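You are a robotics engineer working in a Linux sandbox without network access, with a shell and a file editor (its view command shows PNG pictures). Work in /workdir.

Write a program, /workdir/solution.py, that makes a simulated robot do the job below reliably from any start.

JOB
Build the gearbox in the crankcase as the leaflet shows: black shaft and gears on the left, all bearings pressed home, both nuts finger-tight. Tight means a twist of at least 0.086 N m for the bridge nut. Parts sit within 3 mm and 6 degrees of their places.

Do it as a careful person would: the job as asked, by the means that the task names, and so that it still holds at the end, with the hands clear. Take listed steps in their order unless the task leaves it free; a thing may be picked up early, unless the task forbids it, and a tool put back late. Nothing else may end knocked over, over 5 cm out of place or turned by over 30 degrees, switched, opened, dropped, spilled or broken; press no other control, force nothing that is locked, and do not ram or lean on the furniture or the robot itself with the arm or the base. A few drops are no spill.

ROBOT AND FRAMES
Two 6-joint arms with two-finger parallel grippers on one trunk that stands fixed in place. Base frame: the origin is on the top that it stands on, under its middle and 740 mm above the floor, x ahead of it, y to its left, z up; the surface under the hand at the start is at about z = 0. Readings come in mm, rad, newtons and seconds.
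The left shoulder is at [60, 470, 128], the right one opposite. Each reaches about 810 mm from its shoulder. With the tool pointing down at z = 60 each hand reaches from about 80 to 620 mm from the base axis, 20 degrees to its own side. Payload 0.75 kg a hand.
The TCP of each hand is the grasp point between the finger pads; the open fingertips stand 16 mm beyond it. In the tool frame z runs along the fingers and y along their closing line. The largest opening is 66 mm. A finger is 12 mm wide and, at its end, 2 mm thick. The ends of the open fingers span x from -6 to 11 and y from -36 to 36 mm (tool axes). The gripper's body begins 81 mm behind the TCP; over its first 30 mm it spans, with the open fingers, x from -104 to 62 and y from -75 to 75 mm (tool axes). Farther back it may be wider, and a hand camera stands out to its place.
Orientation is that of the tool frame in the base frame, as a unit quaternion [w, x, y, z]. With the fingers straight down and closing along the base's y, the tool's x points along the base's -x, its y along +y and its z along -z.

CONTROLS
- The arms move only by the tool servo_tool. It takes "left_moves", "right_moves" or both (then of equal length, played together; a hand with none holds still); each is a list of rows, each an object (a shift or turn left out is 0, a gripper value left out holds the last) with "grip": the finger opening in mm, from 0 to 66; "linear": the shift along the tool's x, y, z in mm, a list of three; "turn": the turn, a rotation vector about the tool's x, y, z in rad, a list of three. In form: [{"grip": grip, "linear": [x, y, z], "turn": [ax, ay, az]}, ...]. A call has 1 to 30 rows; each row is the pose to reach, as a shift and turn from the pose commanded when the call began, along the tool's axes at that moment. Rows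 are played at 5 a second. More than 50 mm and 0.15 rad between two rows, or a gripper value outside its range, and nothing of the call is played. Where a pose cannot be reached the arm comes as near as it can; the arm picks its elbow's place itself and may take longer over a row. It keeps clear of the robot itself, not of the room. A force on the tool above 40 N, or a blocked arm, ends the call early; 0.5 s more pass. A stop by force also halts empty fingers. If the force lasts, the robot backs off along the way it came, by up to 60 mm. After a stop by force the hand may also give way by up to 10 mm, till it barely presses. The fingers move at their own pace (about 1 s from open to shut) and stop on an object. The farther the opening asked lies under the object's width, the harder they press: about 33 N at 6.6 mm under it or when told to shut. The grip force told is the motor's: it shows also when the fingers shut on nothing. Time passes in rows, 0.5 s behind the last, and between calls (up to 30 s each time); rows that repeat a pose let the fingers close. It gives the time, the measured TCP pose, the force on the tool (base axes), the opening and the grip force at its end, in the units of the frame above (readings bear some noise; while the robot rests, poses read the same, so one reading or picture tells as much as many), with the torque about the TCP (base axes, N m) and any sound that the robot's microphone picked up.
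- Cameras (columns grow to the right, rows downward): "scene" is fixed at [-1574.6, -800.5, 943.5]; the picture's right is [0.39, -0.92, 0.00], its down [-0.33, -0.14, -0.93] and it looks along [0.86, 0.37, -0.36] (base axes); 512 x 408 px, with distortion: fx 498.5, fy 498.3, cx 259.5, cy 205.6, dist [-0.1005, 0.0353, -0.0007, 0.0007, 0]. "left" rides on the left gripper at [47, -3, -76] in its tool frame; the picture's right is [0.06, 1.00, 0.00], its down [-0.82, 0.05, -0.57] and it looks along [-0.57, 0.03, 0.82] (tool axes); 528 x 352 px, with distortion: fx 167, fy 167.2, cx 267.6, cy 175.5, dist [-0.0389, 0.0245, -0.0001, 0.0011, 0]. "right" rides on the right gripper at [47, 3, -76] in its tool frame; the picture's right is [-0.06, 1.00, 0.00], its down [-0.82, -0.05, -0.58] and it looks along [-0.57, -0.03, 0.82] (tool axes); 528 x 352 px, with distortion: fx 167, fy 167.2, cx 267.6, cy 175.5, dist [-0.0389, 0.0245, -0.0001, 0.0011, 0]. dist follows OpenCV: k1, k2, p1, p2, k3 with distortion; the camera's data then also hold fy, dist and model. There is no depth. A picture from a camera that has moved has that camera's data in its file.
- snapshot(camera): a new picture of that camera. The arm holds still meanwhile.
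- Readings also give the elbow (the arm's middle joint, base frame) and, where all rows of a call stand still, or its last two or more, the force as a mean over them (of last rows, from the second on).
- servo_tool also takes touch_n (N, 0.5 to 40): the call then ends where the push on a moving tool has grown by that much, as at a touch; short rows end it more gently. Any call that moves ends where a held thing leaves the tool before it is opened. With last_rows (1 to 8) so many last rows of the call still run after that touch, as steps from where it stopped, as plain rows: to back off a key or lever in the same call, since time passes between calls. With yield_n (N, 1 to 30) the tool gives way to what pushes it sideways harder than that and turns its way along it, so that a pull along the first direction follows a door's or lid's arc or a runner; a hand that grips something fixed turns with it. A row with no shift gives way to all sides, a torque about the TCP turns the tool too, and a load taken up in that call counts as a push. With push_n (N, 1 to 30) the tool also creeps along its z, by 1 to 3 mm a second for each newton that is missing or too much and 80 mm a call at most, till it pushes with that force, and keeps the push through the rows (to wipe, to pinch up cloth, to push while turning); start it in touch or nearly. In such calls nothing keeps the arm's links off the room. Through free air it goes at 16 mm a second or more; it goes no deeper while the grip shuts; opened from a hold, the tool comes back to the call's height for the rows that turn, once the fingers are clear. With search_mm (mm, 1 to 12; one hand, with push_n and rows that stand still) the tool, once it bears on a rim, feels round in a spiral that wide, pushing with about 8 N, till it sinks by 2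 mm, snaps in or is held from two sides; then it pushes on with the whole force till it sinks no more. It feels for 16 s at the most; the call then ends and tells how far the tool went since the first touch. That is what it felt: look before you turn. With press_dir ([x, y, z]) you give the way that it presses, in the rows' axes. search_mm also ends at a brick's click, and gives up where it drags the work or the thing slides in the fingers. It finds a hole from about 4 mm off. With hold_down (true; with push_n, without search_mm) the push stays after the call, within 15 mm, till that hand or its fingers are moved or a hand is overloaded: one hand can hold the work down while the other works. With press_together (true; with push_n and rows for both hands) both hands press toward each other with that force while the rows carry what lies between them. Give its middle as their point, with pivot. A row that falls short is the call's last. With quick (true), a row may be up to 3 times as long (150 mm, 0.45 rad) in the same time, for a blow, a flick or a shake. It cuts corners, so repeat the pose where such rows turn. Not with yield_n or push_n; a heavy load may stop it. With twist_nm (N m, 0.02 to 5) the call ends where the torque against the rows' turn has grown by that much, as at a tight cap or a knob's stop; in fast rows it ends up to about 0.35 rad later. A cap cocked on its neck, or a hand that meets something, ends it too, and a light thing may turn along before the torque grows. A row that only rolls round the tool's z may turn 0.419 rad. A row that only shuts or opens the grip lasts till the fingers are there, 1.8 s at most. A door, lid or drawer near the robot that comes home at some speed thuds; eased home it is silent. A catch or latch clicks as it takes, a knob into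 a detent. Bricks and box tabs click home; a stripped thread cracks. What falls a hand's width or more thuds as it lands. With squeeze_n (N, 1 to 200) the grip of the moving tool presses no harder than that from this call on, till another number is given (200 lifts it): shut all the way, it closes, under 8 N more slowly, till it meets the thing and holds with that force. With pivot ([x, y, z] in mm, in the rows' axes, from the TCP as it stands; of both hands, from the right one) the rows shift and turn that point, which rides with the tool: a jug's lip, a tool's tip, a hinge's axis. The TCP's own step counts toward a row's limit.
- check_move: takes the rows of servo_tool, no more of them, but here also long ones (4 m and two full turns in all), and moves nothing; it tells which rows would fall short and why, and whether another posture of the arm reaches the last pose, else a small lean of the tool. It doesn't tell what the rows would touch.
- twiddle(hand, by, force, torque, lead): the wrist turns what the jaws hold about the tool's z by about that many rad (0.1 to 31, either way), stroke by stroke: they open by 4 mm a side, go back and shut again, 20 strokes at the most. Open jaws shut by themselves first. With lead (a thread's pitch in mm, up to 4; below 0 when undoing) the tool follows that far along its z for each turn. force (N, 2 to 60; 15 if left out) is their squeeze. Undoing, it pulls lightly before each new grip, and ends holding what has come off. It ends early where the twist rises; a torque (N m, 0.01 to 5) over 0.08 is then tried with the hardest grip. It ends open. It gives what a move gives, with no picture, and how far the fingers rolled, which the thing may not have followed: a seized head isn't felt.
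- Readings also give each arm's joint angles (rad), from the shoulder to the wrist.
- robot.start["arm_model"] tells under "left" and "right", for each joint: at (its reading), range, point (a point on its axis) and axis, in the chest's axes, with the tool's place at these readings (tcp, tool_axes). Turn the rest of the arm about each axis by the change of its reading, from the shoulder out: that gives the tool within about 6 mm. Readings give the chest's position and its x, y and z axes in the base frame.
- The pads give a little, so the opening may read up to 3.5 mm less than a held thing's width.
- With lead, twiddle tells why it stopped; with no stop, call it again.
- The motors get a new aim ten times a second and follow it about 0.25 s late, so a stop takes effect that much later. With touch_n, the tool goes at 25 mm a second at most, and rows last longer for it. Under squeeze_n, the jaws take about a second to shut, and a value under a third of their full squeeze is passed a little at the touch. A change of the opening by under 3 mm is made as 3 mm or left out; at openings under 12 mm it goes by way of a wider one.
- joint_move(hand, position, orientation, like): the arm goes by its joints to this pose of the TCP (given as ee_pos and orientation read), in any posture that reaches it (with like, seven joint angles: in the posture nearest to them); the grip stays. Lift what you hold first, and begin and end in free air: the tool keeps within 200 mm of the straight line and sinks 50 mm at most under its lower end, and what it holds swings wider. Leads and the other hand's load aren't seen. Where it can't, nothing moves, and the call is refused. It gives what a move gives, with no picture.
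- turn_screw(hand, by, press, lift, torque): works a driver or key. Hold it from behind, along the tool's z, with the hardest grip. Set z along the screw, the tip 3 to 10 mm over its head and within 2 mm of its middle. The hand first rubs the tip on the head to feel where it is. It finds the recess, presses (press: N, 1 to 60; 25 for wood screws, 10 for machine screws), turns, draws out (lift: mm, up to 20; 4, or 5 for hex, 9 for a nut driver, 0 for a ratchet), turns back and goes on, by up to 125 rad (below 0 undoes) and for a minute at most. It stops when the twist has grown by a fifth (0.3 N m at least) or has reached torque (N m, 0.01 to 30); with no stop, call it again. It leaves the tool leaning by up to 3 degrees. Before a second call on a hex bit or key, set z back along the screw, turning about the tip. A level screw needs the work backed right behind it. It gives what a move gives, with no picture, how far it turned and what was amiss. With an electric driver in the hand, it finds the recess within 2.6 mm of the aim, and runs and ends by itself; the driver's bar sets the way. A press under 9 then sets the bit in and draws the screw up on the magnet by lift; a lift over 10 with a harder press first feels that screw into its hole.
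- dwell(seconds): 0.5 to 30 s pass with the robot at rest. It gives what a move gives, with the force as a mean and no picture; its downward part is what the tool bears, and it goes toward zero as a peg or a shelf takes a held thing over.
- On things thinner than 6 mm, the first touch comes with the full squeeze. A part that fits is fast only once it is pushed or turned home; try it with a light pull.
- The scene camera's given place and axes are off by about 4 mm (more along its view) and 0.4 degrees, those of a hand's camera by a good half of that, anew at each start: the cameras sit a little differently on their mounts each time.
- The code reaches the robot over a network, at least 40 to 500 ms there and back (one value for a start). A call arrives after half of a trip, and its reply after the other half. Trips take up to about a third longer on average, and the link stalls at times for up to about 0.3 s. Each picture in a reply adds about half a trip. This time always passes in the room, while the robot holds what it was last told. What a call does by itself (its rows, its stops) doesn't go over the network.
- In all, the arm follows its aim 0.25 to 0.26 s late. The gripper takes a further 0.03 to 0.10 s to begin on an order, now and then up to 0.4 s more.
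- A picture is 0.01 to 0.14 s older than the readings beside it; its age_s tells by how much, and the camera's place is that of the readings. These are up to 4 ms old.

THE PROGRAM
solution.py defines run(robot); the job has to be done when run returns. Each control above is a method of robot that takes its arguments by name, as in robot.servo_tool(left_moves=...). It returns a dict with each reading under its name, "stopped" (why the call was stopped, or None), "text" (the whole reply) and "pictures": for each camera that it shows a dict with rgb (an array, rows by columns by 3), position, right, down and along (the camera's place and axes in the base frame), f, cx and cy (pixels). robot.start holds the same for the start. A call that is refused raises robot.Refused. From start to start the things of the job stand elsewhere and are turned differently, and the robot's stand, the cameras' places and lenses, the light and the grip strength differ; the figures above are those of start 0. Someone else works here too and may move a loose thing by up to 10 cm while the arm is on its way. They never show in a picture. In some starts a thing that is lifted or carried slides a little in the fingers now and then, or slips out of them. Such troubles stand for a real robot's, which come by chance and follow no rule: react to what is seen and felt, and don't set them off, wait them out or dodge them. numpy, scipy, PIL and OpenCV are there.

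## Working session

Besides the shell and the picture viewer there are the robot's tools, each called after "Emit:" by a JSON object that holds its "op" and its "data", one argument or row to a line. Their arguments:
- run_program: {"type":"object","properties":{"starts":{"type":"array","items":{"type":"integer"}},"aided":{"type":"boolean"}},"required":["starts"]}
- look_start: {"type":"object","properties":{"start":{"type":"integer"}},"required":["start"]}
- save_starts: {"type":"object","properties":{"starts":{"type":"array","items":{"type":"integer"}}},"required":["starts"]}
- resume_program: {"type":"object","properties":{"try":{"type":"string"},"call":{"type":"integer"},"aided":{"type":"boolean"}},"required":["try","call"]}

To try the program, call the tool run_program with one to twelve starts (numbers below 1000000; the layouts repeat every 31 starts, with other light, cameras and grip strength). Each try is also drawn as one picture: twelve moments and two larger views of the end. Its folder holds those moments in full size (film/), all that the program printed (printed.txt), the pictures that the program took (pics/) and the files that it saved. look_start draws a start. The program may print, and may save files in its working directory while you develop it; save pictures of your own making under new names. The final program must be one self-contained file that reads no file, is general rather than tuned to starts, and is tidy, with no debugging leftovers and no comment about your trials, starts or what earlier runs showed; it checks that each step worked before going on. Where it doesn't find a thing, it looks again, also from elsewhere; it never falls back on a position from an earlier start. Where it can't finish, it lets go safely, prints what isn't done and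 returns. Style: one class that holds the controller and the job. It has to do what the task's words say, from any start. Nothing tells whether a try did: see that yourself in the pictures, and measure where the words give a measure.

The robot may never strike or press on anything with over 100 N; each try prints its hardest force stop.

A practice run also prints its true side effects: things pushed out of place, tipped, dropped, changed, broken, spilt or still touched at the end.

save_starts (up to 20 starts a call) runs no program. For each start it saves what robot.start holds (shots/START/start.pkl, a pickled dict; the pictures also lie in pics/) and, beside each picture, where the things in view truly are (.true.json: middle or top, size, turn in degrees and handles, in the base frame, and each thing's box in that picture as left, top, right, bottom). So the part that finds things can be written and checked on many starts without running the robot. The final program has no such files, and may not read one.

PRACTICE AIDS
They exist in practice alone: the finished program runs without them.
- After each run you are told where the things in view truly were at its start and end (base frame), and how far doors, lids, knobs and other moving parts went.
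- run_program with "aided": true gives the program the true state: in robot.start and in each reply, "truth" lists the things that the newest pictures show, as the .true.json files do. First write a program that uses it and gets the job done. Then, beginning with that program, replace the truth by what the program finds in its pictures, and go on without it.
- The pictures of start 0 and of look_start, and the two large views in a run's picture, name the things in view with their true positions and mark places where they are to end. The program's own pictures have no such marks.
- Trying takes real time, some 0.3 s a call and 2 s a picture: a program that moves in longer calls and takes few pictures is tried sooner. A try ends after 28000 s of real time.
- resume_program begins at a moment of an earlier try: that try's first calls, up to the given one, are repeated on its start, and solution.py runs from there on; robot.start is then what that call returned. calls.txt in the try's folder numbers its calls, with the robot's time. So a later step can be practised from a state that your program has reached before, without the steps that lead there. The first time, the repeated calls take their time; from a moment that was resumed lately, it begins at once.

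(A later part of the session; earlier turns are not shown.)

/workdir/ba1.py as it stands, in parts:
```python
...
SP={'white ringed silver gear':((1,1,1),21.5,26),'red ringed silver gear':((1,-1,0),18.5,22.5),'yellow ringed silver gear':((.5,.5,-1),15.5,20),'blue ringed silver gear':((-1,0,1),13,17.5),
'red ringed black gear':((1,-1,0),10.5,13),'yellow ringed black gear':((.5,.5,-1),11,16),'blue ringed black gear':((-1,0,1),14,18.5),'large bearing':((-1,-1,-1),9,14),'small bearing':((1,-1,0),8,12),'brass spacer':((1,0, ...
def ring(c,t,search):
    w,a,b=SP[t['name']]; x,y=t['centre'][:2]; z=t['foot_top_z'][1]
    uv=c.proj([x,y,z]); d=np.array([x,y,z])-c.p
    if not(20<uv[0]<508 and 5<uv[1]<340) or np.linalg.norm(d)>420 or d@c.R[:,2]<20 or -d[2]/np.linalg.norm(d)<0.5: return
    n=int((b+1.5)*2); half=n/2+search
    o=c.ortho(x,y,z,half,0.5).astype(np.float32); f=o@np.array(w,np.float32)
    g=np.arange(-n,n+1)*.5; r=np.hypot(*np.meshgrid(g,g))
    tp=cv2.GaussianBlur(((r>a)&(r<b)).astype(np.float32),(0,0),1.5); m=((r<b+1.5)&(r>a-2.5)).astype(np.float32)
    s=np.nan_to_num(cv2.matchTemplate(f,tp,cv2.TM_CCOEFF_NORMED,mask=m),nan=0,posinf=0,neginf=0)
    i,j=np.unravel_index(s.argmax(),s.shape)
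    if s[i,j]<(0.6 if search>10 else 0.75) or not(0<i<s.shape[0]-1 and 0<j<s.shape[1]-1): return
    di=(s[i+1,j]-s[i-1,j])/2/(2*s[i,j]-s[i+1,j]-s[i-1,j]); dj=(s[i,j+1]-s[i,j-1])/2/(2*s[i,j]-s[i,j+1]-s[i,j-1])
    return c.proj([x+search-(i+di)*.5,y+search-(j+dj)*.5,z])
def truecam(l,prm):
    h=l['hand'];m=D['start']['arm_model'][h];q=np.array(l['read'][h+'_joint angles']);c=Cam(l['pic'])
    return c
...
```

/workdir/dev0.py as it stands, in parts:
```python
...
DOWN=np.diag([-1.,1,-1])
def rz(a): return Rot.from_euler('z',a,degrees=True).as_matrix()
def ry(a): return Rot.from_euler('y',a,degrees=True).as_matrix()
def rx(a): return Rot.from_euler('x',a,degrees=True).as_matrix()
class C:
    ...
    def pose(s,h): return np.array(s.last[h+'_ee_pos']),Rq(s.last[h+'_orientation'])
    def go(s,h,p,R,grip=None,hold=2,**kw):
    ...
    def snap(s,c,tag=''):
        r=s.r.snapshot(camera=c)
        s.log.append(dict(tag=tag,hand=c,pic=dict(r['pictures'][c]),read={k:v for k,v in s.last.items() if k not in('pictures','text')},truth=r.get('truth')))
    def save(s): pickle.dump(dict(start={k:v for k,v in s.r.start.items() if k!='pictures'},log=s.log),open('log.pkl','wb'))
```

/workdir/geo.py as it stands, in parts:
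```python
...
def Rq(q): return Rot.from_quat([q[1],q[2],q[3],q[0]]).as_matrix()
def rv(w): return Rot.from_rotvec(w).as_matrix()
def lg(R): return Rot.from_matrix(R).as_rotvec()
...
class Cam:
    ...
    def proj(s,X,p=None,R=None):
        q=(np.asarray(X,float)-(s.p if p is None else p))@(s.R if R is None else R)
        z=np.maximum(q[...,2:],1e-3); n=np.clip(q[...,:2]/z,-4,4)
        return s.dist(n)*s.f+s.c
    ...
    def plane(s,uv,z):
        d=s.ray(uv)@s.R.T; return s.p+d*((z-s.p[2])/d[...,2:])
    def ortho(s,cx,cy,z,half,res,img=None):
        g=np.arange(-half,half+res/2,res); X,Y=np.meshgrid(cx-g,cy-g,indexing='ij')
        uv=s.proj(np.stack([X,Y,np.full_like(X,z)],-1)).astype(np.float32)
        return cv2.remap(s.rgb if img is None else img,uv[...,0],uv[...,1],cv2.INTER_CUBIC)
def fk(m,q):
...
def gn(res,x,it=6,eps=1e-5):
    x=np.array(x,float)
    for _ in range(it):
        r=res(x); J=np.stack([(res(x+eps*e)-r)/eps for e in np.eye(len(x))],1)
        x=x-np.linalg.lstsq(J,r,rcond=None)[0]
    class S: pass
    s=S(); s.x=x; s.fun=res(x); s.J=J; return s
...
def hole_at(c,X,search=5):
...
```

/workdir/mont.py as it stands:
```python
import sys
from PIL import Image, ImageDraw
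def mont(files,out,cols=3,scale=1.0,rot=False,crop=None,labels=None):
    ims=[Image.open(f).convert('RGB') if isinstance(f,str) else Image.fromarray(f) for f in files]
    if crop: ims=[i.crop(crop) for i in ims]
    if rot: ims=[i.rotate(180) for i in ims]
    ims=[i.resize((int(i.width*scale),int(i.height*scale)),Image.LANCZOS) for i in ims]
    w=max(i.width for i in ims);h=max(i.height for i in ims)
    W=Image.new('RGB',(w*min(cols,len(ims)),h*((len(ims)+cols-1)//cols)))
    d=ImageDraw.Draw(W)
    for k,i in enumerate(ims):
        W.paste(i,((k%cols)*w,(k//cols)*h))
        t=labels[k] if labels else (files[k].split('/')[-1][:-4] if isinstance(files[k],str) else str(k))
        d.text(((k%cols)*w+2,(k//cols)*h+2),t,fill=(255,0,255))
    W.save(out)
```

```bash
cd /workdir; cat >> geo.py <<'E'
JJ=[0,1,3,4,5,6]
def jac(m,q):
    p,R,ax,pt=fk(m,q); return np.array([np.r_[np.cross(ax[j],p-pt[j]),ax[j]] for j in JJ]).T
def ik(m,q,P,Q):
    q=np.array(q,float)
    for _ in range(8):
        p,R,_,_=fk(m,q); q[JJ]+=np.linalg.solve(jac(m,q),np.r_[P-p,lg(Q@R.T)])
    return q
E
cat > an5.py <<'E'
from geo import *
np.set_printoptions(linewidth=200,suppress=True)
D=pickle.load(open('runs/006_start10/log.pkl','rb'));L=D['log'];m=D['start']['arm_model']['left']
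c0=Cam(L[0]['pic']); r=L[0]['read']; M=Rq(r['left_orientation']).T@c0.R
P0=np.array(r['left_ee_pos']);R0=c0.R@M.T; cmd=np.zeros(3);S=[];T=[];Q=[]
for l in L:
    r=l['read'];t=l['tag'].split()
    if t[0]=='step': cmd[int(t[1])]+=int(t[2])
    q=ik(m,r['left_joint angles'],np.array(r['left_ee_pos']),Cam(l['pic']).R@M.T); qc=ik(m,q,P0+R0@cmd,R0)
    J=jac(m,q); tau=J.T@np.r_[np.array(r['left_wrist_force'])/1000,r['left_torque']]
    S.append((qc-q)[JJ]*1000);T.append(tau);Q.append((q-r['left_joint angles'])[JJ])
S=np.array(S);T=np.array(T);print(np.std(Q,0)*1000)
for j in range(6):
    a,b=np.polyfit(S[:,j],T[:,j],1); print(j,'k Nm/rad',round(a*1000,1),'zero',round(-b/a,2),'range mrad',S[:,j].min().round(1),S[:,j].max().round(1),'tau',T[:,j].min().round(2),T[:,j].max().round(2),'noise mrad',(np.std(T[:,j]-a*S[:,j]-b)/abs(a)).round(2))
for i in list(range(1,13))+list(range(35,51)): print(L[i]['tag'].ljust(12),S[i].round(1),T[i].round(2))
E
python3 an5.py
```

```text
[0.5862729  0.79771177 0.97369753 0.23234777 0.8587315  0.55089223]
0 k Nm/rad -20.7 zero -1.56 range mrad -5.4 4.7 tau -0.58 0.57 noise mrad 11.0
1 k Nm/rad 26.7 zero -7.29 range mrad -16.9 13.5 tau -1.03 1.5 noise mrad 20.54
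2 k Nm/rad -193.9 zero -4.79 range mrad -17.0 9.8 tau -2.82 2.49 noise mrad 5.0
3 k Nm/rad -14.4 zero -6.74 range mrad -8.5 0.0 tau -0.24 0.26 noise mrad 6.92
4 k Nm/rad 188.7 zero 2.27 range mrad -5.2 8.6 tau -2.12 1.58 noise mrad 4.77
5 k Nm/rad -2.0 zero 1.69 range mrad -4.1 5.7 tau -0.07 0.06 noise mrad 12.05
plain 0 1    [-1.6  6.1 -3.6  0.  -0.9 -4.1] [-0.35  0.66  2.28 -0.18  1.55  0.02]
plain 0 -1   [ -0.8 -16.9  -3.   -0.9   3.1   3.4] [ 0.02 -0.32 -2.59 -0.07 -2.   -0.04]
plain 1 1    [  0.    9.7 -13.9  -1.    6.7   3.3] [-0.34  0.5   2.07 -0.17  1.48 -0.01]
plain 1 -1   [ -5.3 -15.9  -2.   -1.6   1.   -3.2] [-0.21 -0.56 -2.82 -0.14 -2.12  0.01]
plain 2 1    [ -5.  -14.6  -7.1  -1.4   3.5  -2.2] [ 0.06  1.5   0.97  0.02 -0.09  0.03]
plain 2 -1   [ -4.9 -14.5   9.8  -1.9  -5.2  -1.4] [ 0.26 -0.58 -2.05  0.1  -1.42 -0.01]
turn 0 1     [  2.4  11.4 -11.4  -8.4   4.8   2.3] [0.36 0.71 2.25 0.26 1.51 0.05]
turn 0 -1    [ -3.3 -15.7  -1.9  -6.2   1.6  -1.2] [-0.03 -0.23 -2.6  -0.04 -2.08  0.05]
turn 1 1     [  1.4 -13.6  -3.   -8.5   4.9   5.7] [-0.23 -0.06 -2.34 -0.05 -1.92  0.01]
turn 1 -1    [ -2.8  10.6 -11.5  -4.1   5.1   1.2] [0.22 0.8  2.2  0.01 1.4  0.03]
turn 2 1     [ -2.5  10.  -10.5  -4.    6.    4.3] [ 0.1   0.4   0.77  0.09  0.54 -0.01]
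turn 2 -1    [-2.   8.3 -8.1 -6.2  0.5 -3.8] [-0.    0.03  1.14  0.05  1.09  0.01]
step 1 1     [-5.4  3.8 -5.5 -6.1  3.4 -4.1] [-0.18 -0.28 -0.34 -0.11 -0.1   0.01]
step 1 1     [-5.  -0.9  1.4 -5.9  0.7 -3.9] [ 0.41 -0.51 -1.18  0.17 -0.74  0.01]
step 1 1     [-4.5 -5.4  6.9 -5.8 -3.6 -3.4] [-0.08 -0.36 -1.35 -0.07 -0.91  0.01]
step 1 1     [-4.9 -7.3  5.3 -6.1 -2.5 -3.5] [ 0.08 -0.85 -1.92  0.06 -1.14  0.02]
step 1 1     [ -3.4 -10.4   1.9  -6.3  -0.8  -1.8] [-0.03 -0.66 -2.23  0.   -1.52 -0.  ]
step 1 1     [ -3.1 -14.1   4.5  -6.3  -2.1  -1.5] [ 0.37 -0.27 -2.09  0.12 -1.58 -0.01]
step 1 -1    [-1.6 -9.9 -1.9 -6.3  0.3 -0.1] [ 0.19  0.02 -1.6   0.08 -1.36  0.02]
step 1 -1    [-0.7 -5.8 -7.8 -6.4  2.7  0.8] [-0.01  0.66  0.    0.02 -0.35  0.02]
step 1 -1    [ -0.3  -2.  -11.3  -6.    4.3   1.4] [ 0.11  0.8   1.26  0.03  0.59 -0.02]
step 1 -1    [ 1.2  2.5 -9.4 -6.1  3.3  2.5] [ 0.31  0.35  1.18  0.13  0.76 -0.01]
step 1 -1    [  1.9   6.6 -10.   -6.1   3.5   2.9] [-0.44  0.99  2.16 -0.22  1.24 -0.03]
step 1 -1    [  2.6   9.7 -11.4  -6.2   4.2   3.4] [ 0.08  0.44  1.92  0.04  1.34 -0.01]
step 1 -1    [  3.   10.7 -11.   -6.3   3.3   2.9] [-0.58  0.33  1.93 -0.24  1.48  0.  ]
step 1 -1    [  3.1  13.5 -17.   -6.1   6.6   3.3] [-0.12  1.1   2.49 -0.05  1.53 -0.02]
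step 1 -1    [  3.9  12.8 -14.5  -5.9   5.1   4.2] [-0.2   0.88  2.41 -0.15  1.58 -0.07]
step 1 -1    [  2.9  12.3 -14.8  -6.2   6.5   2.8] [-0.39  1.16  2.19 -0.13  1.23  0.06]
```

```bash
cd /workdir
cat > solution.py <<'E'
import sys; sys.path.insert(0,'/workdir')
from dev0 import *
def run(robot):
    c=C(robot); g=np.random.default_rng(1)
    for h,sg in (('left',1),('right',-1)):
        o='right' if sg>0 else 'left'
        c.go(o,[300,-sg*480,260],DOWN)
        c.go(h,[300,sg*400,230],DOWN)
        for y in (480,400,320,240,160,80,10):
            for x in ((230,300,380) if y%160==0 else (380,300,230)):
              if np.hypot(x-60,y-470)<230: x+=80
              if np.hypot(x-60,y-470)>520: x-=70
              for k in range(2):
                az=np.degrees(np.arctan2(sg*(y-470),x-60))
                yaw=az+g.uniform(-110,110) if y<300 else -sg*g.uniform(-20,170)
                R=rz(yaw)@ry(g.uniform(-12,15))@rx(g.uniform(-10,10))@DOWN if k else rz(yaw)@DOWN
                p=[x,sg*y,g.uniform(140,185)]
                if np.linalg.norm(Rot.from_matrix(c.pose(h)[1].T@R).as_rotvec())>2: c.go(h,p,rz(az)@DOWN)
                c.go(h,p,R,hold=4); c.snap(h,'s')
        c.go(h,[300,sg*200,200],DOWN)
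    c.save()
E
```

```text
(no output)
```

Emit:
{"op": "run_program", "data": {
  "starts": [7,2],
  "aided": true
}}

```text
start 7: the program ran to its end; ended at 340 s after 190 calls; force stops 0; side effects: none; picture: runs/007_start7/film.png
truly, at the start (base frame, mm): main shaft middle [427.0, 387.0, 49.0], turned -109.0 degrees; output shaft middle [405.0, 320.0, 56.0], turned -109.0 degrees; white ringed silver gear middle [255.0, -113.0, 6.0], turned -100.0 degrees; red ringed black gear middle [235.0, 356.0, 6.0], turned 57.0 degrees; red ringed silver gear middle [439.0, 14.0, 6.0], turned 131.0 degrees; yellow ringed black gear middle [251.0, 546.0, 6.0], turned 176.0 degrees; yellow ringed silver gear middle [212.0, -13.0, 6.0], turned -67.0 degrees; blue ringed black gear middle [121.0, 296.0, 6.0], turned -53.0 degrees; blue ringed silver gear middle [167.0, -174.0, 6.0], turned -172.0 degrees; brass spacer middle [477.0, 503.0, 4.0], turned 61.0 degrees; bearing bridge middle [220.0, -355.0, 5.0], turned -176.0 degrees; front sprocket middle [541.0, -181.0, 6.0], turned -100.0 degrees; large bearing middle [308.0, 330.0, 5.0], turned -32.0 degrees; large bearing middle [265.0, 419.0, 5.0], turned -112.0 degrees; small bearing middle [321.0, 455.0, 4.0], turned 3.0 degrees; bridge nut middle [372.0, -176.0, 5.0], turned 149.0 degrees
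truly, at the end (base frame, mm): main shaft middle [427.0, 387.0, 49.0], turned -109.0 degrees; output shaft middle [405.0, 320.0, 56.0], turned -109.0 degrees; white ringed silver gear middle [255.0, -113.0, 6.0], turned -100.0 degrees; red ringed black gear middle [235.0, 356.0, 6.0], turned 57.0 degrees; red ringed silver gear middle [439.0, 14.0, 6.0], turned 131.0 degrees; yellow ringed black gear middle [251.0, 546.0, 6.0], turned 176.0 degrees; yellow ringed silver gear middle [212.0, -13.0, 6.0], turned -67.0 degrees; blue ringed black gear middle [121.0, 296.0, 6.0], turned -53.0 degrees; blue ringed silver gear middle [167.0, -174.0, 6.0], turned -172.0 degrees; brass spacer middle [477.0, 503.0, 4.0], turned 61.0 degrees; bearing bridge middle [220.0, -355.0, 5.0], turned -176.0 degrees; front sprocket middle [541.0, -181.0, 6.0], turned -100.0 degrees; large bearing middle [308.0, 330.0, 5.0], turned -32.0 degrees; large bearing middle [265.0, 419.0, 5.0], turned -112.0 degrees; small bearing middle [321.0, 455.0, 4.0], turned 3.0 degrees; bridge nut middle [372.0, -176.0, 5.0], turned 149.0 degrees

start 2: the program ran to its end; ended at 344 s after 190 calls; force stops 0; side effects: none; picture: runs/007_start2/film.png
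truly, at the start (base frame, mm): main shaft middle [565.0, 411.0, 42.0], turned -143.0 degrees; output shaft middle [412.0, 331.0, 56.0], turned -88.0 degrees; white ringed silver gear middle [234.0, -130.0, 6.0], turned -73.0 degrees; red ringed black gear middle [171.0, 328.0, 6.0], turned 68.0 degrees; red ringed silver gear middle [335.0, -2.0, 6.0], turned -151.0 degrees; yellow ringed black gear middle [112.0, 337.0, 6.0], turned 1.0 degrees; yellow ringed silver gear middle [128.0, -18.0, 6.0], turned 145.0 degrees; blue ringed black gear middle [178.0, 167.0, 6.0], turned -73.0 degrees; blue ringed silver gear middle [255.0, -239.0, 6.0], turned -49.0 degrees; brass spacer middle [412.0, 465.0, 4.0], turned 101.0 degrees; brass spacer middle [361.0, 470.0, 4.0], turned 2.0 degrees; bearing bridge middle [441.0, -205.0, 5.0], turned 39.0 degrees; front sprocket middle [144.0, -260.0, 6.0], turned 107.0 degrees; large bearing middle [253.0, 312.0, 5.0], turned 114.0 degrees; large bearing middle [332.0, 329.0, 5.0], turned -164.0 degrees; small bearing middle [317.0, 417.0, 4.0], turned -158.0 degrees
truly, at the end (base frame, mm): main shaft middle [565.0, 411.0, 42.0], turned -143.0 degrees; output shaft middle [412.0, 331.0, 56.0], turned -88.0 degrees; white ringed silver gear middle [234.0, -130.0, 6.0], turned -73.0 degrees; red ringed black gear middle [171.0, 328.0, 6.0], turned 68.0 degrees; red ringed silver gear middle [335.0, -2.0, 6.0], turned -151.0 degrees; yellow ringed black gear middle [112.0, 337.0, 6.0], turned 1.0 degrees; yellow ringed silver gear middle [128.0, -18.0, 6.0], turned 145.0 degrees; blue ringed black gear middle [178.0, 167.0, 6.0], turned -73.0 degrees; blue ringed silver gear middle [255.0, -239.0, 6.0], turned -49.0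 degrees; bearing bridge middle [441.0, -205.0, 5.0], turned 39.0 degrees; front sprocket middle [144.0, -260.0, 6.0], turned 107.0 degrees; large bearing middle [253.0, 312.0, 5.0], turned 114.0 degrees; large bearing middle [332.0, 329.0, 5.0], turned -164.0 degrees; bridge nut middle [328.0, -180.0, 5.0], turned 19.0 degrees; bridge nut middle [337.0, -345.0, 5.0], turned 28.0 degrees; shaft board middle [411.0, 366.0, 8.0], turned -88.0 degrees
```

```bash
cd /workdir; ls -l --time-style=full-iso runs/00[78]*/{solution.py,log.pkl}
```

```text
-rw-r--r-- 1 agent agent 47383423 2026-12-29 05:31:29.677587941 +0000 runs/007_start2/log.pkl
-rw-r--r-- 1 agent agent     1014 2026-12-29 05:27:18.294063921 +0000 runs/007_start2/solution.py
-rw-r--r-- 1 agent agent 47387774 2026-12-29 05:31:26.677587815 +0000 runs/007_start7/log.pkl
-rw-r--r-- 1 agent agent     1014 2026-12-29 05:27:18.558718250 +0000 runs/007_start7/solution.py
```

```bash
cd /workdir; cat >> geo.py <<'E'
def circle_edges(c,img,C,r,sign,span=1.5,n=48,U=np.eye(3)[:2]):
    a=np.arange(n)*2*np.pi/n; d=np.c_[np.cos(a),np.sin(a)]@U; rr=r+np.linspace(-span,span,int(span*8)+1)
    uv=c.proj(np.asarray(C)+d[:,None]*rr[None,:,None]).astype(np.float32)
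    v=cv2.remap(img,uv[...,0],uv[...,1],cv2.INTER_CUBIC); g=sign*ndi.gaussian_filter1d(v,1.2,axis=1,order=1,mode='nearest')*4
    k=g[:,1:-1].argmax(1)+1; i=np.arange(n); den=2*g[i,k]-g[i,k-1]-g[i,k+1]
    ok=(g[i,k]>=g[i,k-1])&(g[i,k]>=g[i,k+1])&(den>1e-6)&(uv[...,0].min(1)>2)&(uv[...,1].min(1)>2)&(uv[...,0].max(1)<525)&(uv[...,1].max(1)<349)
    re=rr[k]+.25*(g[i,k+1]-g[i,k-1])/2/np.maximum(den,1e-6)
    return c.proj(np.asarray(C)+d*re[:,None])[ok],g[i,k][ok],d[ok]
E
cat > an6.py <<'E'
from geo import *
from mont import *
D=pickle.load(open('runs/005_start10/log.pkl','rb'));L=D['log']
PR,n,X=pickle.load(open('v/ba.pkl','rb'))
cams={}
for i,l in enumerate(L):
    if l['tag']=='case': c=Cam(l['pic']);c.p,c.R=PR[i];cams[i]=c
ims=[];lab=[]
for z in (24,28,32,36):
    st=np.array([c.ortho(279,51,z,48,0.2) for i,c in cams.items()]); ims.append(np.median(st,0).astype(np.uint8));lab.append(str(z))
for i in (28,29,36,67): 
    o=cams[i].ortho(279,51,30,48,.2).astype(float); ims.append(np.clip((o-np.median(o))*2.5+140,0,255).astype(np.uint8));lab.append(str(i))
mont(ims,'v/a.png',cols=4,labels=lab)
E
python3 an6.py
```

```text
(no output)
```

View /workdir/v/a.png

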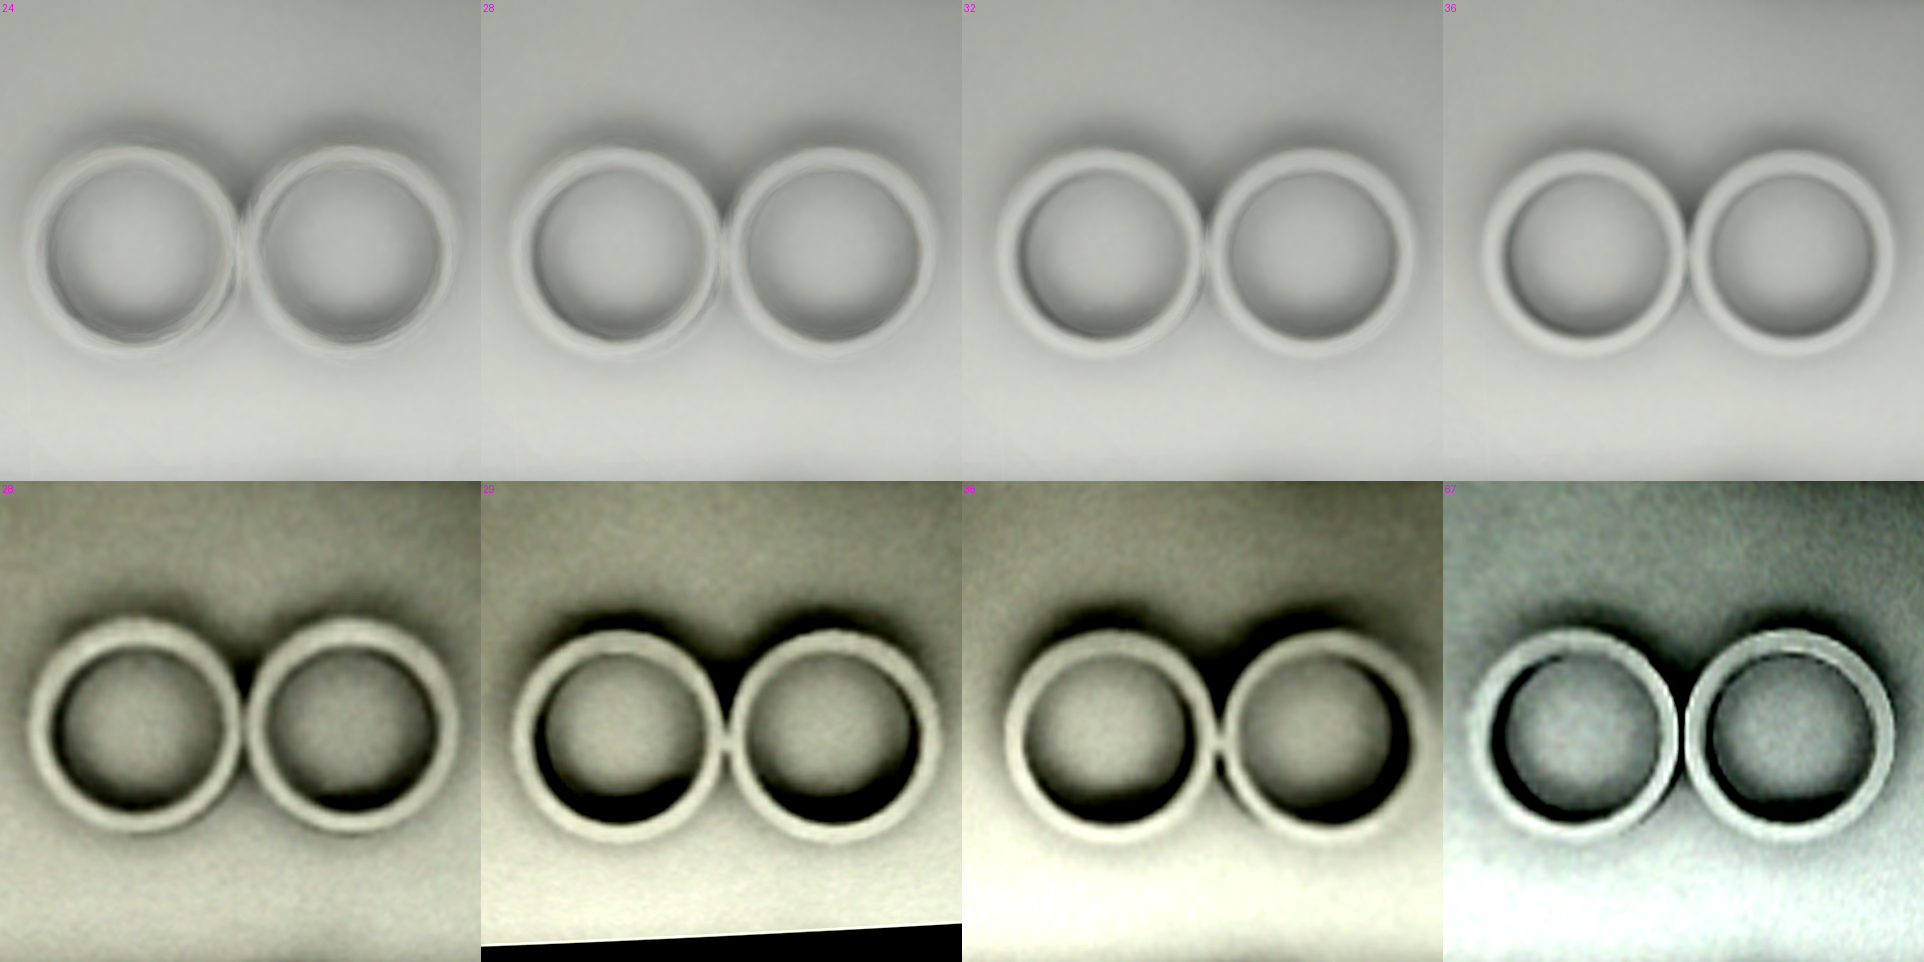

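```bash
cd /workdir; cat > an6.py <<'E'
from geo import *
from mont import *
np.set_printoptions(linewidth=200,suppress=True)
D=pickle.load(open('runs/005_start10/log.pkl','rb'));L=D['log']
PR,n,X=pickle.load(open('v/ba.pkl','rb'))
cams={}
for i,l in enumerate(L):
    if l['tag']=='case' and n[i]>=5: c=Cam(l['pic']);c.p,c.R=PR[i];c.g=c.rgb.astype(np.float32).mean(2);cams[i]=c
def fit(x,sign,span=1.2,minc=3):
    for it in range(3):
        E=[(c,)+circle_edges(c,c.g,x[:3],x[3],sign,span) for c in cams.values()]
        E=[(c,uv[g>minc]) for c,uv,g,d in E]
        def res(x): return np.concatenate([np.linalg.norm(c.plane(uv,x[2])[:,:2]-x[:2],axis=1)-x[3] for c,uv in E if len(uv)])
        s=least_squares(res,x,loss='cauchy',f_scale=.15);x=s.x
    print(x.round(2),len(s.fun),np.median(abs(s.fun)).round(2)); return x
a=fit(np.array([276.6,70.4,35.5,16.5]),1);fit(np.array([276.6,70.4,35.5,20.5]),-1)
b=fit(np.array([276.6,29.4,35.5,16.5]),1);fit(np.array([276.6,29.4,35.5,20.5]),-1)
fit(np.array([380,80,45,14.5]),1,3)
ims=[];lab=[]
for y in (50+80,50-80):
  for z in (92,96,100,104,116,120,124,128):
    st=[]
    for c in cams.values():
        uv=c.proj([276.6,y,z])
        if 10<uv[0]<518 and 10<uv[1]<150: st.append(c.ortho(276.6,y,z,20,0.17))
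    ims.append(np.median(st,0).astype(np.uint8));lab.append(f'{z} {len(st)}')
mont(ims,'v/a.png',cols=8,labels=lab)
E
python3 an6.py
```

```text
[275.9   70.34  36.49  16.7 ] 1536 0.19
[276.28  70.4   38.41  20.2 ] 1526 0.13
[275.89  29.24  36.38  16.74] 1535 0.19
[276.24  29.24  38.76  20.22] 1529 0.12
[384.13  79.72  37.66  15.65] 1199 0.21
```

View /workdir/v/a.png

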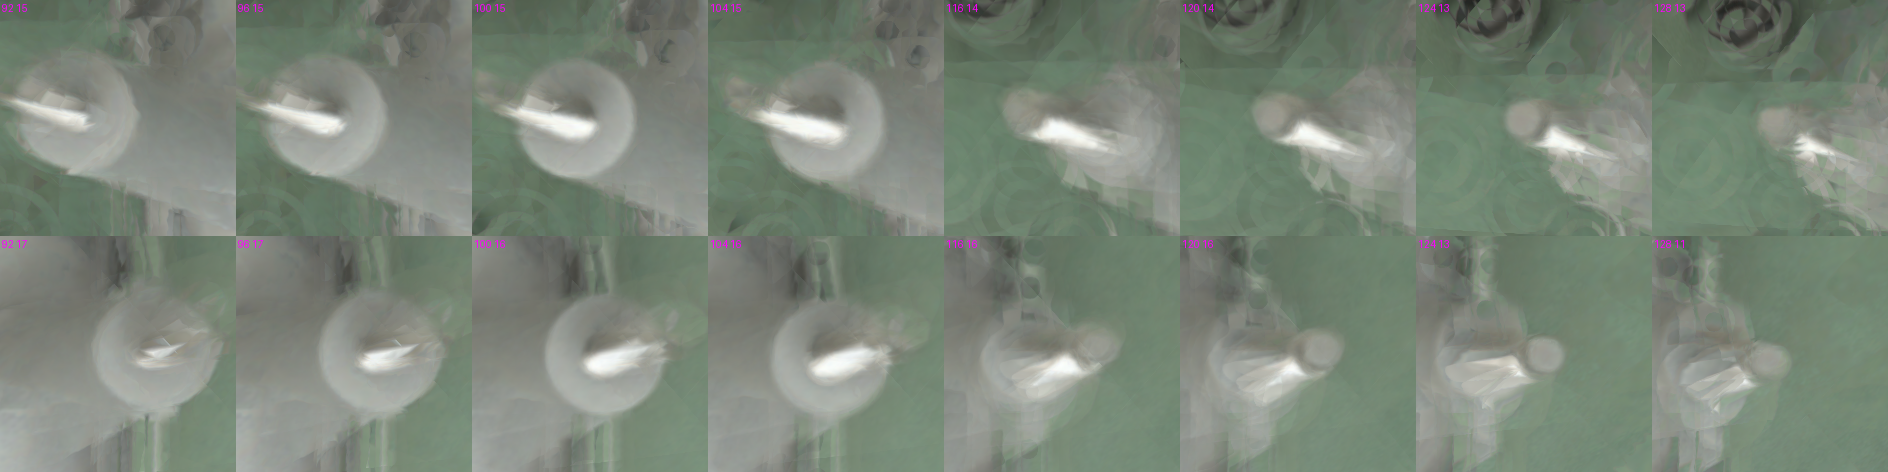

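```bash
cd /workdir
cat > ba3.py <<'E'
from geo import *
import sys
np.set_printoptions(linewidth=200,suppress=True)
run=sys.argv[1]
D=pickle.load(open(run+'/log.pkl','rb'));L=D['log'];T=D['start']['truth']
HM=pickle.load(open('v/ba.pkl','rb'))[2][:9]-[276.2,49.8,0]
src=open('ba1.py').read(); exec(src[src.index('SP={'):src.index('def truecam')])
cams=[Cam(l['pic']) for l in L]; P0=[(c.p.copy(),c.R.copy()) for c in cams]
parts=[t for t in T if t['name'] in SP]
X0=np.array([[*t['centre'][:2],t['foot_top_z'][1]] for t in parts],float)
J=[fk(D['start']['arm_model'][l['hand']],l['read'][l['hand']+'_joint angles']) for l in L]
def kin(i,off):
    p,R=P0[i];_,_,ax,pt=J[i]
    for j in range(6,-1,-1):
        Q=rv(ax[j]*off[j]); p=Q@(p-pt[j])+pt[j]; R=Q@R
    return p,R
def obs(i,s):
    O=[(k,ring(cams[i],t,s)) for k,t in enumerate(parts)]; return [(k,u) for k,u in O if u is not None]
def rob(r,s): 
    r=r.reshape(-1,2); return (r/np.sqrt(np.sqrt(1+(r**2).sum(1,keepdims=True)/s**2))).ravel()
for h in ('left','right'):
    I=[i for i,l in enumerate(L) if l['hand']==h]; x=np.zeros(7)
    for s in (30,12):
        O={i:obs(i,s) for i in I}
        f=lambda x:np.r_[rob(np.concatenate([cams[i].proj(X0[[k for k,_ in O[i]]],*kin(i,x))-[u for _,u in O[i]] for i in I if O[i]]),2),x/.1]
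        x=gn(f,x,15).x
        for i in I: cams[i].p,cams[i].R=kin(i,x)
    print(h,np.degrees(x).round(2))
# case pose
g=np.arange(-12,13)*0.5; r=np.hypot(*np.meshgrid(g,g)); pts=[]
for c in cams[::2]:
    if abs(c.p[1]-80)>200: continue
    o=c.ortho(320,80,45.4,260,0.5).astype(np.float32).mean(2)
    s=np.nan_to_num(cv2.matchTemplate(o,cv2.GaussianBlur((r>2.6).astype(np.float32),(0,0),1.3),cv2.TM_CCOEFF_NORMED,mask=(r<6).astype(np.float32)),nan=0,posinf=0,neginf=0)
    con=cv2.filter2D(o,-1,((r>3.5)&(r<5.5))/((r>3.5)&(r<5.5)).sum()-(r<1.5)/(r<1.5).sum())[12:-12,12:-12]; s[con<45]=0
    pts+=[[580-(a+12)*.5,340-(b+12)*.5] for a,b in zip(*np.nonzero((s==ndi.maximum_filter(s,15))&(s>0.85)))]
pts=np.array(pts);best=(0,)
for a in np.radians(np.arange(-30,31,2)):
    M=HM[:,:2]@rv([0,0,a])[:2,:2].T
    for p in pts:
        e=np.linalg.norm(pts[:,None]-(M-M[4]+p),axis=2); n=np.sqrt((np.exp(-e**2/30)).sum(0)).sum()
        if n>best[0]: best=(n,a,p-M[4])
case=np.r_[best[2],best[1]];print(case)
nP=len(parts); y=np.r_[case,np.zeros(2*nP)]
def land(y): return np.r_[X0+np.c_[y[3:].reshape(-1,2),np.zeros(nP)],HM@rv([0,0,y[2]]).T+[y[0],y[1],0]]
B=[(c.p.copy(),c.R.copy()) for c in cams]; E=np.zeros((len(L),6))
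for s in (7,3,3):
    X=land(y);O=[]
    for i,c in enumerate(cams):
        o=obs(i,s)
        for k in range(9):
            d=X[nP+k]-c.p;uv=c.proj(X[nP+k])
            if np.linalg.norm(d)<330 and 8<uv[0]<520 and 8<uv[1]<340 and d@c.R[:,2]>20:
                u=hole_at(c,X[nP+k],s)
                if u is not None:o.append((nP+k,u))
        O.append((np.array([k for k,_ in o],int),np.array([u for _,u in o]).reshape(-1,2)))
    for it in range(5):
        A=np.diag(np.r_[0,0,0,np.full(2*nP,1/.3**2)]); b=-A@y; keep=[]
        for i,c in enumerate(cams):
            k,u=O[i]
            f=lambda z:np.r_[rob((c.proj(land(z[6:])[k],B[i][0]+z[:3],rv(z[3:6])@B[i][1])-u)/.12,3),z[:3]/6,z[3:6]/.02]
            z=np.r_[E[i],y];r0=f(z);Jm=np.stack([(f(z+1e-5*e)-r0)/1e-5 for e in np.eye(len(z))],1);Hh=Jm.T@Jm;gg=-Jm.T@r0
            W=np.linalg.inv(Hh[:6,:6]);A+=Hh[6:,6:]-Hh[6:,:6]@W@Hh[:6,6:];b+=gg[6:]-Hh[6:,:6]@W@gg[:6];keep.append((W,Hh,gg))
        dy=np.linalg.solve(A,b);y+=dy
        for i,(W,Hh,gg) in enumerate(keep): E[i]+=W@(gg[:6]-Hh[:6,6:]@dy); cams[i].p,cams[i].R=B[i][0]+E[i,:3],rv(E[i,3:])@B[i][1]
X=land(y);out=[]
for i,c in enumerate(cams):
    k,u=O[i];d=np.linalg.norm(c.proj(X[k])-u,axis=1);m=d<0.7
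    out.append(dict(hand=L[i]['hand'],q=L[i]['read'][L[i]['hand']+'_joint angles'],p0=P0[i][0],R0=P0[i][1],p=c.p,R=c.R,H=keep[i][1][:6,:6],n=m.sum(),d=np.median(d) if len(d) else 0))
print(y.round(2),[o['n'] for o in out],np.median([o['d'] for o in out]),E.std(0))
pickle.dump((D['start']['arm_model'],out),open(run+'/poses.pkl','wb'))
E
(python3 ba3.py runs/007_start7 | sed 's/np.int64//g' > v/o1.txt & python3 ba3.py runs/007_start2| sed 's/np.int64//g' > v/o2.txt; wait); cat v/o1.txt v/o2.txt | tr -d '()'
```

```text
left [-0.1  -1.75 -0.    1.83  2.16 -3.01  0.93]
right [ 0.34  0.05 -0.    0.26 -0.86 -1.25  1.63]
[276.55563966 151.72517225   0.        ]
[276.1  150.17  -0.     0.24  -0.33  -0.15   0.33  -0.25   0.14   0.39  -0.02  -0.31  -0.35  -0.24   0.18   0.45   0.07  -0.2   -0.2    0.06  -0.6    0.05   0.27   0.08   0.42] [3, 7, 3, 3, 5, 5, 1, 5, 8, 9, 9, 7, 9, 7, 7, 9, 7, 9, 8, 0, 7, 11, 0, 10, 8, 8, 8, 6, 8, 7, 5, 2, 6, 5, 10, 9, 5, 3, 6, 4, 6, 5, 0, 0, 0, 0, 0, 0, 0, 0, 0, 0, 0, 1, 0, 0, 1, 1, 0, 0, 1, 0, 1, 2, 2, 0, 3, 4, 2, 2, 0, 2, 2, 3, 4, 3, 4, 6, 6, 5, 6, 6, 5, 6] 0.050267231310650105 [1.06325439 1.93114931 1.79703278 0.00386122 0.00519648 0.00275662]
left [ 0.04 -0.86  0.    0.34  0.72 -0.64  1.79]
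right [-0.88  1.42 -0.   -2.9  -2.28  4.9   1.45]
[276.05563966 150.72517225   0.        ]
[276.15 150.2   -0.     0.14   0.08   0.66  -0.49  -0.4    0.3   -0.26   0.41   0.36  -0.54  -0.35   0.01  -0.19  -0.18   0.38  -0.15  -0.33   0.41  -0.16   0.37   0.21   0.14  -0.18  -0.44] [3, 5, 3, 3, 3, 6, 7, 5, 7, 10, 8, 9, 6, 7, 8, 8, 7, 8, 8, 8, 5, 10, 11, 10, 10, 8, 10, 8, 4, 7, 5, 4, 7, 5, 7, 8, 7, 3, 6, 4, 5, 4, 0, 0, 0, 1, 0, 0, 0, 0, 0, 0, 1, 1, 1, 0, 1, 1, 0, 0, 2, 0, 1, 1, 1, 0, 1, 1, 1, 0, 1, 1, 1, 0, 3, 3, 1, 3, 7, 0, 2, 1, 7, 4] 0.05462556946241062 [1.16381836 1.64695877 1.23915633 0.00459692 0.00426448 0.00187445]
```

```bash
cd /workdir; cat > an7.py <<'E'
from geo import *
import sys
np.set_printoptions(linewidth=220,suppress=True)
def feats(m,o):
    q=np.array(o['q']);p,R,ax,pt=fk(m,q); F={}
    tw=lambda a,c:np.r_[np.cross(a,o['p0']-c),a]
    G=np.zeros(7); pts=[(pt[1]+pt[3])/2,(pt[3]+pt[5])/2,p-R[:,2]*110]; ms=[0.9,0.9,0.8]
    for j in range(7):
        for k in range(3):
            if j<=[1,4,6][k]: G[j]+=ax[j]@np.cross(pts[k]-pt[j],[0,0,-9.81*ms[k]])/1000
    F['off']=[tw(ax[j],pt[j])*.05 for j in JJ]
    F['mount']=[np.r_[o['R0'][:,k],0,0,0]*2 for k in range(3)]+[np.r_[0,0,0,o['R0'][:,k]]*.004 for k in range(3)]
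    F['gain']=[tw(ax[j],pt[j])*(q[j]-m['at'][j])*.01 for j in JJ]
    F['sin']=[tw(ax[j],pt[j])*f(q[j])*.01 for j in JJ for f in (np.sin,np.cos)]
    F['sin2']=[tw(ax[j],pt[j])*f(2*q[j])*.005 for j in JJ for f in (np.sin,np.cos)]
    F['grav']=[tw(ax[j],pt[j])*G[j]*s for j,s in zip((1,3,4,5),(.002,.002,.02,.02))]
    F['basep']=[np.r_[e,0,0,0]*3 for e in np.eye(3)]
    F['baser']=[tw(e,pt[1])*.005 for e in np.eye(3)[:2]]
    u=lambda v:v/np.linalg.norm(v)
    F['link']=[np.r_[v,0,0,0]*2 for v in (u(pt[3]-pt[1]),ax[4],ax[1],np.cross(ax[1],[0,0,1]),np.cross(ax[4],ax[5]),np.cross(ax[5],ax[6]))]
    F['axis']=[tw(u(np.cross(ax[a],ax[b])),pt[b])*.005 for a,b in ((0,1),(3,4),(4,5),(5,6))]+[tw(u(pt[3]-pt[1]),pt[3])*.005,tw(np.cross(ax[3],u(pt[3]-pt[1])),pt[3])*.005]
    return F
for run in sys.argv[1:]:
    M,O=pickle.load(open(run+'/poses.pkl','rb')); O=[o for o in O if o['hand']=='left' and o['n']>=4]; m=M['left']
    def kin(o,off):
        p,R=o['p0'],o['R0'];_,_,ax,pt=fk(m,o['q'])
        for n,j in list(enumerate(JJ))[::-1]:
            Q=rv(ax[j]*off[n]); p=Q@(p-pt[j])+pt[j]; R=Q@R
        return p,R
    def err(o,off): p,R=kin(o,off); return np.r_[o['p']-p,lg(o['R']@R.T)]
    W=[np.linalg.cholesky(np.linalg.inv(np.linalg.inv(o['H'])+np.diag([.2]*3+[.0005]*3)**2)).T for o in O]
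    off=gn(lambda x:np.concatenate([w@err(o,x) for o,w in zip(O,W)]),np.zeros(6),3).x
    Y=[err(o,off) for o in O];F=[feats(m,o) for o in O]
    print(run,len(O))
    for ks in (['off'],['off','mount'])+tuple(['off','mount',k] for k in ('gain','sin','sin2','grav','basep','baser','link','axis'))+(['off','mount','basep','baser'],['off','mount','basep','baser','link'],['off','mount','link','grav'],list(F[0])):
        A=[np.array([v for k in ks for v in f[k]]).T for f in F];n=A[0].shape[1]
        AA=np.vstack([w@a for w,a in zip(W,A)]+[np.eye(n)]);b=np.concatenate([w@y for w,y in zip(W,Y)]+[np.zeros(n)])
        x=np.linalg.lstsq(AA,b,rcond=None)[0];r=np.array([y-a@x for a,y in zip(A,Y)])
        print('+'.join(ks[1:])[:28].ljust(28),'chi2/n',round(((AA@x-b)**2).sum()/6/len(O),2),(1.5*np.median(abs(r[:,:3]),0)).round(2),np.degrees(1.5*np.median(abs(r[:,3:]),0)).round(2),x[6:].round(1) if n<25 else '')
    i=12
    for k in list(F[0])[2:]: print('  ',k,x[i:i+len(F[0][k])].round(1)); i+=len(F[0][k])
E
python3 an7.py runs/007_start7 runs/007_start2
```

```text
runs/007_start7 34
                             chi2/n 28.41 [2.   2.03 2.36] [0.27 0.27 0.06] []
mount                        chi2/n 23.67 [1.65 2.17 1.98] [0.15 0.29 0.1 ] [ 0.3  1.  -2.2 -1.2 -1.   0.1]
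mount+gain                   chi2/n 13.65 [1.07 1.87 0.83] [0.23 0.25 0.16] [ 0.3 -0.1  0.3 -0.9 -0.7 -0.4  0.8  2.1  0.6 -1.1  0.   0.2]
mount+sin                    chi2/n 12.92 [1.1  1.72 0.67] [0.24 0.29 0.16] [ 0.3 -0.2  0.4 -0.9 -0.8 -0.4  1.4  0.5  2.6  2.6 -1.1 -0.7 -1.2 -3.6  1.5  0.4  0.3 -0. ]
mount+sin2                   chi2/n 13.35 [1.14 1.74 0.69] [0.24 0.3  0.18] [ 0.3 -0.1  0.3 -0.8 -0.8 -0.3  1.  -0.5  2.8  1.1 -0.7  0.8 -1.4 -3.8  0.9 -2.2  0.4 -0.3]
mount+grav                   chi2/n 17.31 [1.21 2.35 0.78] [0.3  0.27 0.07] [ 0.3  0.8 -1.3 -0.8 -1.  -0.2  1.1 -2.4  0.7 -0.5]
mount+basep                  chi2/n 1.25 [0.67 0.31 0.37] [0.11 0.17 0.06] [ 0.3  0.5  0.  -0.9 -0.1 -0.1 -3.   0.6  0.3]
mount+baser                  chi2/n 22.05 [1.67 2.79 1.66] [0.22 0.39 0.11] [ 0.3  0.7 -2.  -1.7 -1.1 -0.1  2.   1.2]
mount+link                   chi2/n 14.44 [0.9  2.22 0.38] [0.14 0.18 0.08] [ 0.1 -0.1  0.2 -0.7 -0.4 -0.   1.3 -0.3  1.3 -4.2 -1.1  0.3]
mount+axis                   chi2/n 21.57 [2.18 1.83 1.99] [0.11 0.34 0.07] [ 0.2  1.1 -2.1 -1.4 -0.6 -0.1 -3.   2.1  2.2  1.6 -0.5 -0.3]
mount+basep+baser            chi2/n 1.1 [0.44 0.4  0.34] [0.1  0.09 0.06] [ 0.2  0.6  0.1 -0.7 -0.  -0.1 -3.   0.7  0.4 -0.7 -0.4]
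mount+basep+baser+link       chi2/n 1.0 [0.41 0.39 0.32] [0.11 0.09 0.05] [ 0.2  0.7 -0.1 -0.7 -0.  -0.  -3.   0.7  0.4 -0.8 -0.1  0.  -0.1 -0.3 -0.5  0.1 -0. ]
mount+link+grav              chi2/n 14.18 [0.93 2.25 0.4 ] [0.18 0.18 0.07] [ 0.1  0.1 -0.  -0.6 -0.3 -0.1  1.3 -0.2  1.2 -4.  -0.2  0.2 -0.  -0.1  0.8 -0.3]
mount+gain+sin+sin2+grav+bas chi2/n 0.82 [0.48 0.29 0.26] [0.11 0.09 0.03] 
   gain [ 0.2  0.1 -0.   0.  -0.   0. ]
   sin [-0.1 -0.2  0.2 -0.  -0.   0.   0.  -0.1  0.1  0.  -0.1  0. ]
   sin2 [ 0.1  0.4  0.2 -0.2  0.   0.   0.  -0.1  0.  -0.2 -0.  -0. ]
   grav [-0.5 -0.4  0.  -0.1]
   basep [-3.   0.7  0.5]
   baser [-0.6 -0.1]
   link [-0.  -0.4 -0.6 -0.7  0.2  0.1]
   axis [-1.1 -0.1 -0.5  0.4  0.2 -0.2]
runs/007_start2 37
                             chi2/n 5.09 [1.02 1.12 0.71] [0.19 0.19 0.07] []
mount                        chi2/n 3.75 [0.53 0.73 0.55] [0.17 0.21 0.06] [-0.3  0.8 -1.2  0.1  0.3  0.3]
mount+gain                   chi2/n 3.19 [0.68 0.59 0.47] [0.14 0.22 0.07] [-0.3  0.5 -0.8  0.1  0.3  0.3  0.2  0.5  0.3 -0.3  0.5  0. ]
mount+sin                    chi2/n 3.1 [0.72 0.54 0.5 ] [0.15 0.22 0.07] [-0.3  0.5 -0.8  0.1  0.3  0.3  0.5  0.2  0.5  0.1  0.1 -0.4 -0.4 -1.1 -0.2 -0.6  0.1  0.1]
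mount+sin2                   chi2/n 3.14 [0.8  0.68 0.47] [0.15 0.24 0.08] [-0.3  0.6 -0.9  0.1  0.3  0.3  0.3 -0.2  0.5 -0.  -0.4 -0.  -0.4 -1.2 -0.7  0.1  0.1  0. ]
mount+grav                   chi2/n 3.46 [0.67 0.76 0.54] [0.18 0.2  0.06] [-0.3  0.8 -1.2  0.1  0.3  0.3  0.1 -1.8  0.3 -0.4]
mount+basep                  chi2/n 2.66 [0.92 0.63 0.62] [0.14 0.23 0.06] [-0.3  0.6 -0.7  0.2  0.4  0.4 -0.6  0.1  0.2]
mount+baser                  chi2/n 2.16 [0.7  0.73 0.62] [0.15 0.14 0.05] [-0.4  0.6 -1.4 -0.5  0.6  0.4  0.3  1.7]
mount+link                   chi2/n 3.05 [0.53 0.76 0.56] [0.17 0.19 0.06] [-0.4  0.4 -0.5  0.1  0.4  0.4  0.4 -0.8  0.9 -2.  -0.5  0.6]
mount+axis                   chi2/n 3.07 [0.47 0.73 0.62] [0.18 0.17 0.04] [-0.4  0.7 -1.1  0.   0.5  0.4 -1.6 -0.2  0.3  0.2 -0.4  0.1]
mount+basep+baser            chi2/n 0.99 [0.43 0.54 0.32] [0.12 0.13 0.05] [-0.4  0.4 -0.6 -0.3  0.7  0.5 -0.7  0.2  0.5 -0.3  1.4]
mount+basep+baser+link       chi2/n 0.92 [0.48 0.53 0.22] [0.12 0.13 0.05] [-0.4  0.5 -0.8 -0.3  0.7  0.5 -0.6  0.1  0.5 -0.3  1.5  0.1 -0.4 -0.  -0.5  0.1 -0.4]
mount+link+grav              chi2/n 2.88 [0.55 0.68 0.57] [0.2  0.17 0.06] [-0.4  1.  -1.4  0.1  0.5  0.4  0.2 -0.5  0.9 -2.   0.5  0.7 -0.2  0.   0.2 -0.7]
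mount+gain+sin+sin2+grav+bas chi2/n 0.75 [0.52 0.42 0.3 ] [0.1  0.13 0.03] 
   gain [-0.2  0.3 -0.1  0.1  0.2  0. ]
   sin [-0.2 -0.1  0.2 -0.2  0.   0.   0.1  0.  -0.4 -0.2 -0.1  0.1]
   sin2 [ 0.3 -0.3 -0.1 -0.5 -0.1 -0.3  0.1  0.  -0.3  0.8  0.1 -0. ]
   grav [-0.5 -0.3 -0.1 -0.2]
   basep [-0.5  0.1 -0. ]
   baser [-0.1  1.6]
   link [ 0.1 -0.8 -0.  -0.9  0.5 -0.3]
   axis [-0.6 -0.1 -0.3  0.5  0.2 -0.2]
```

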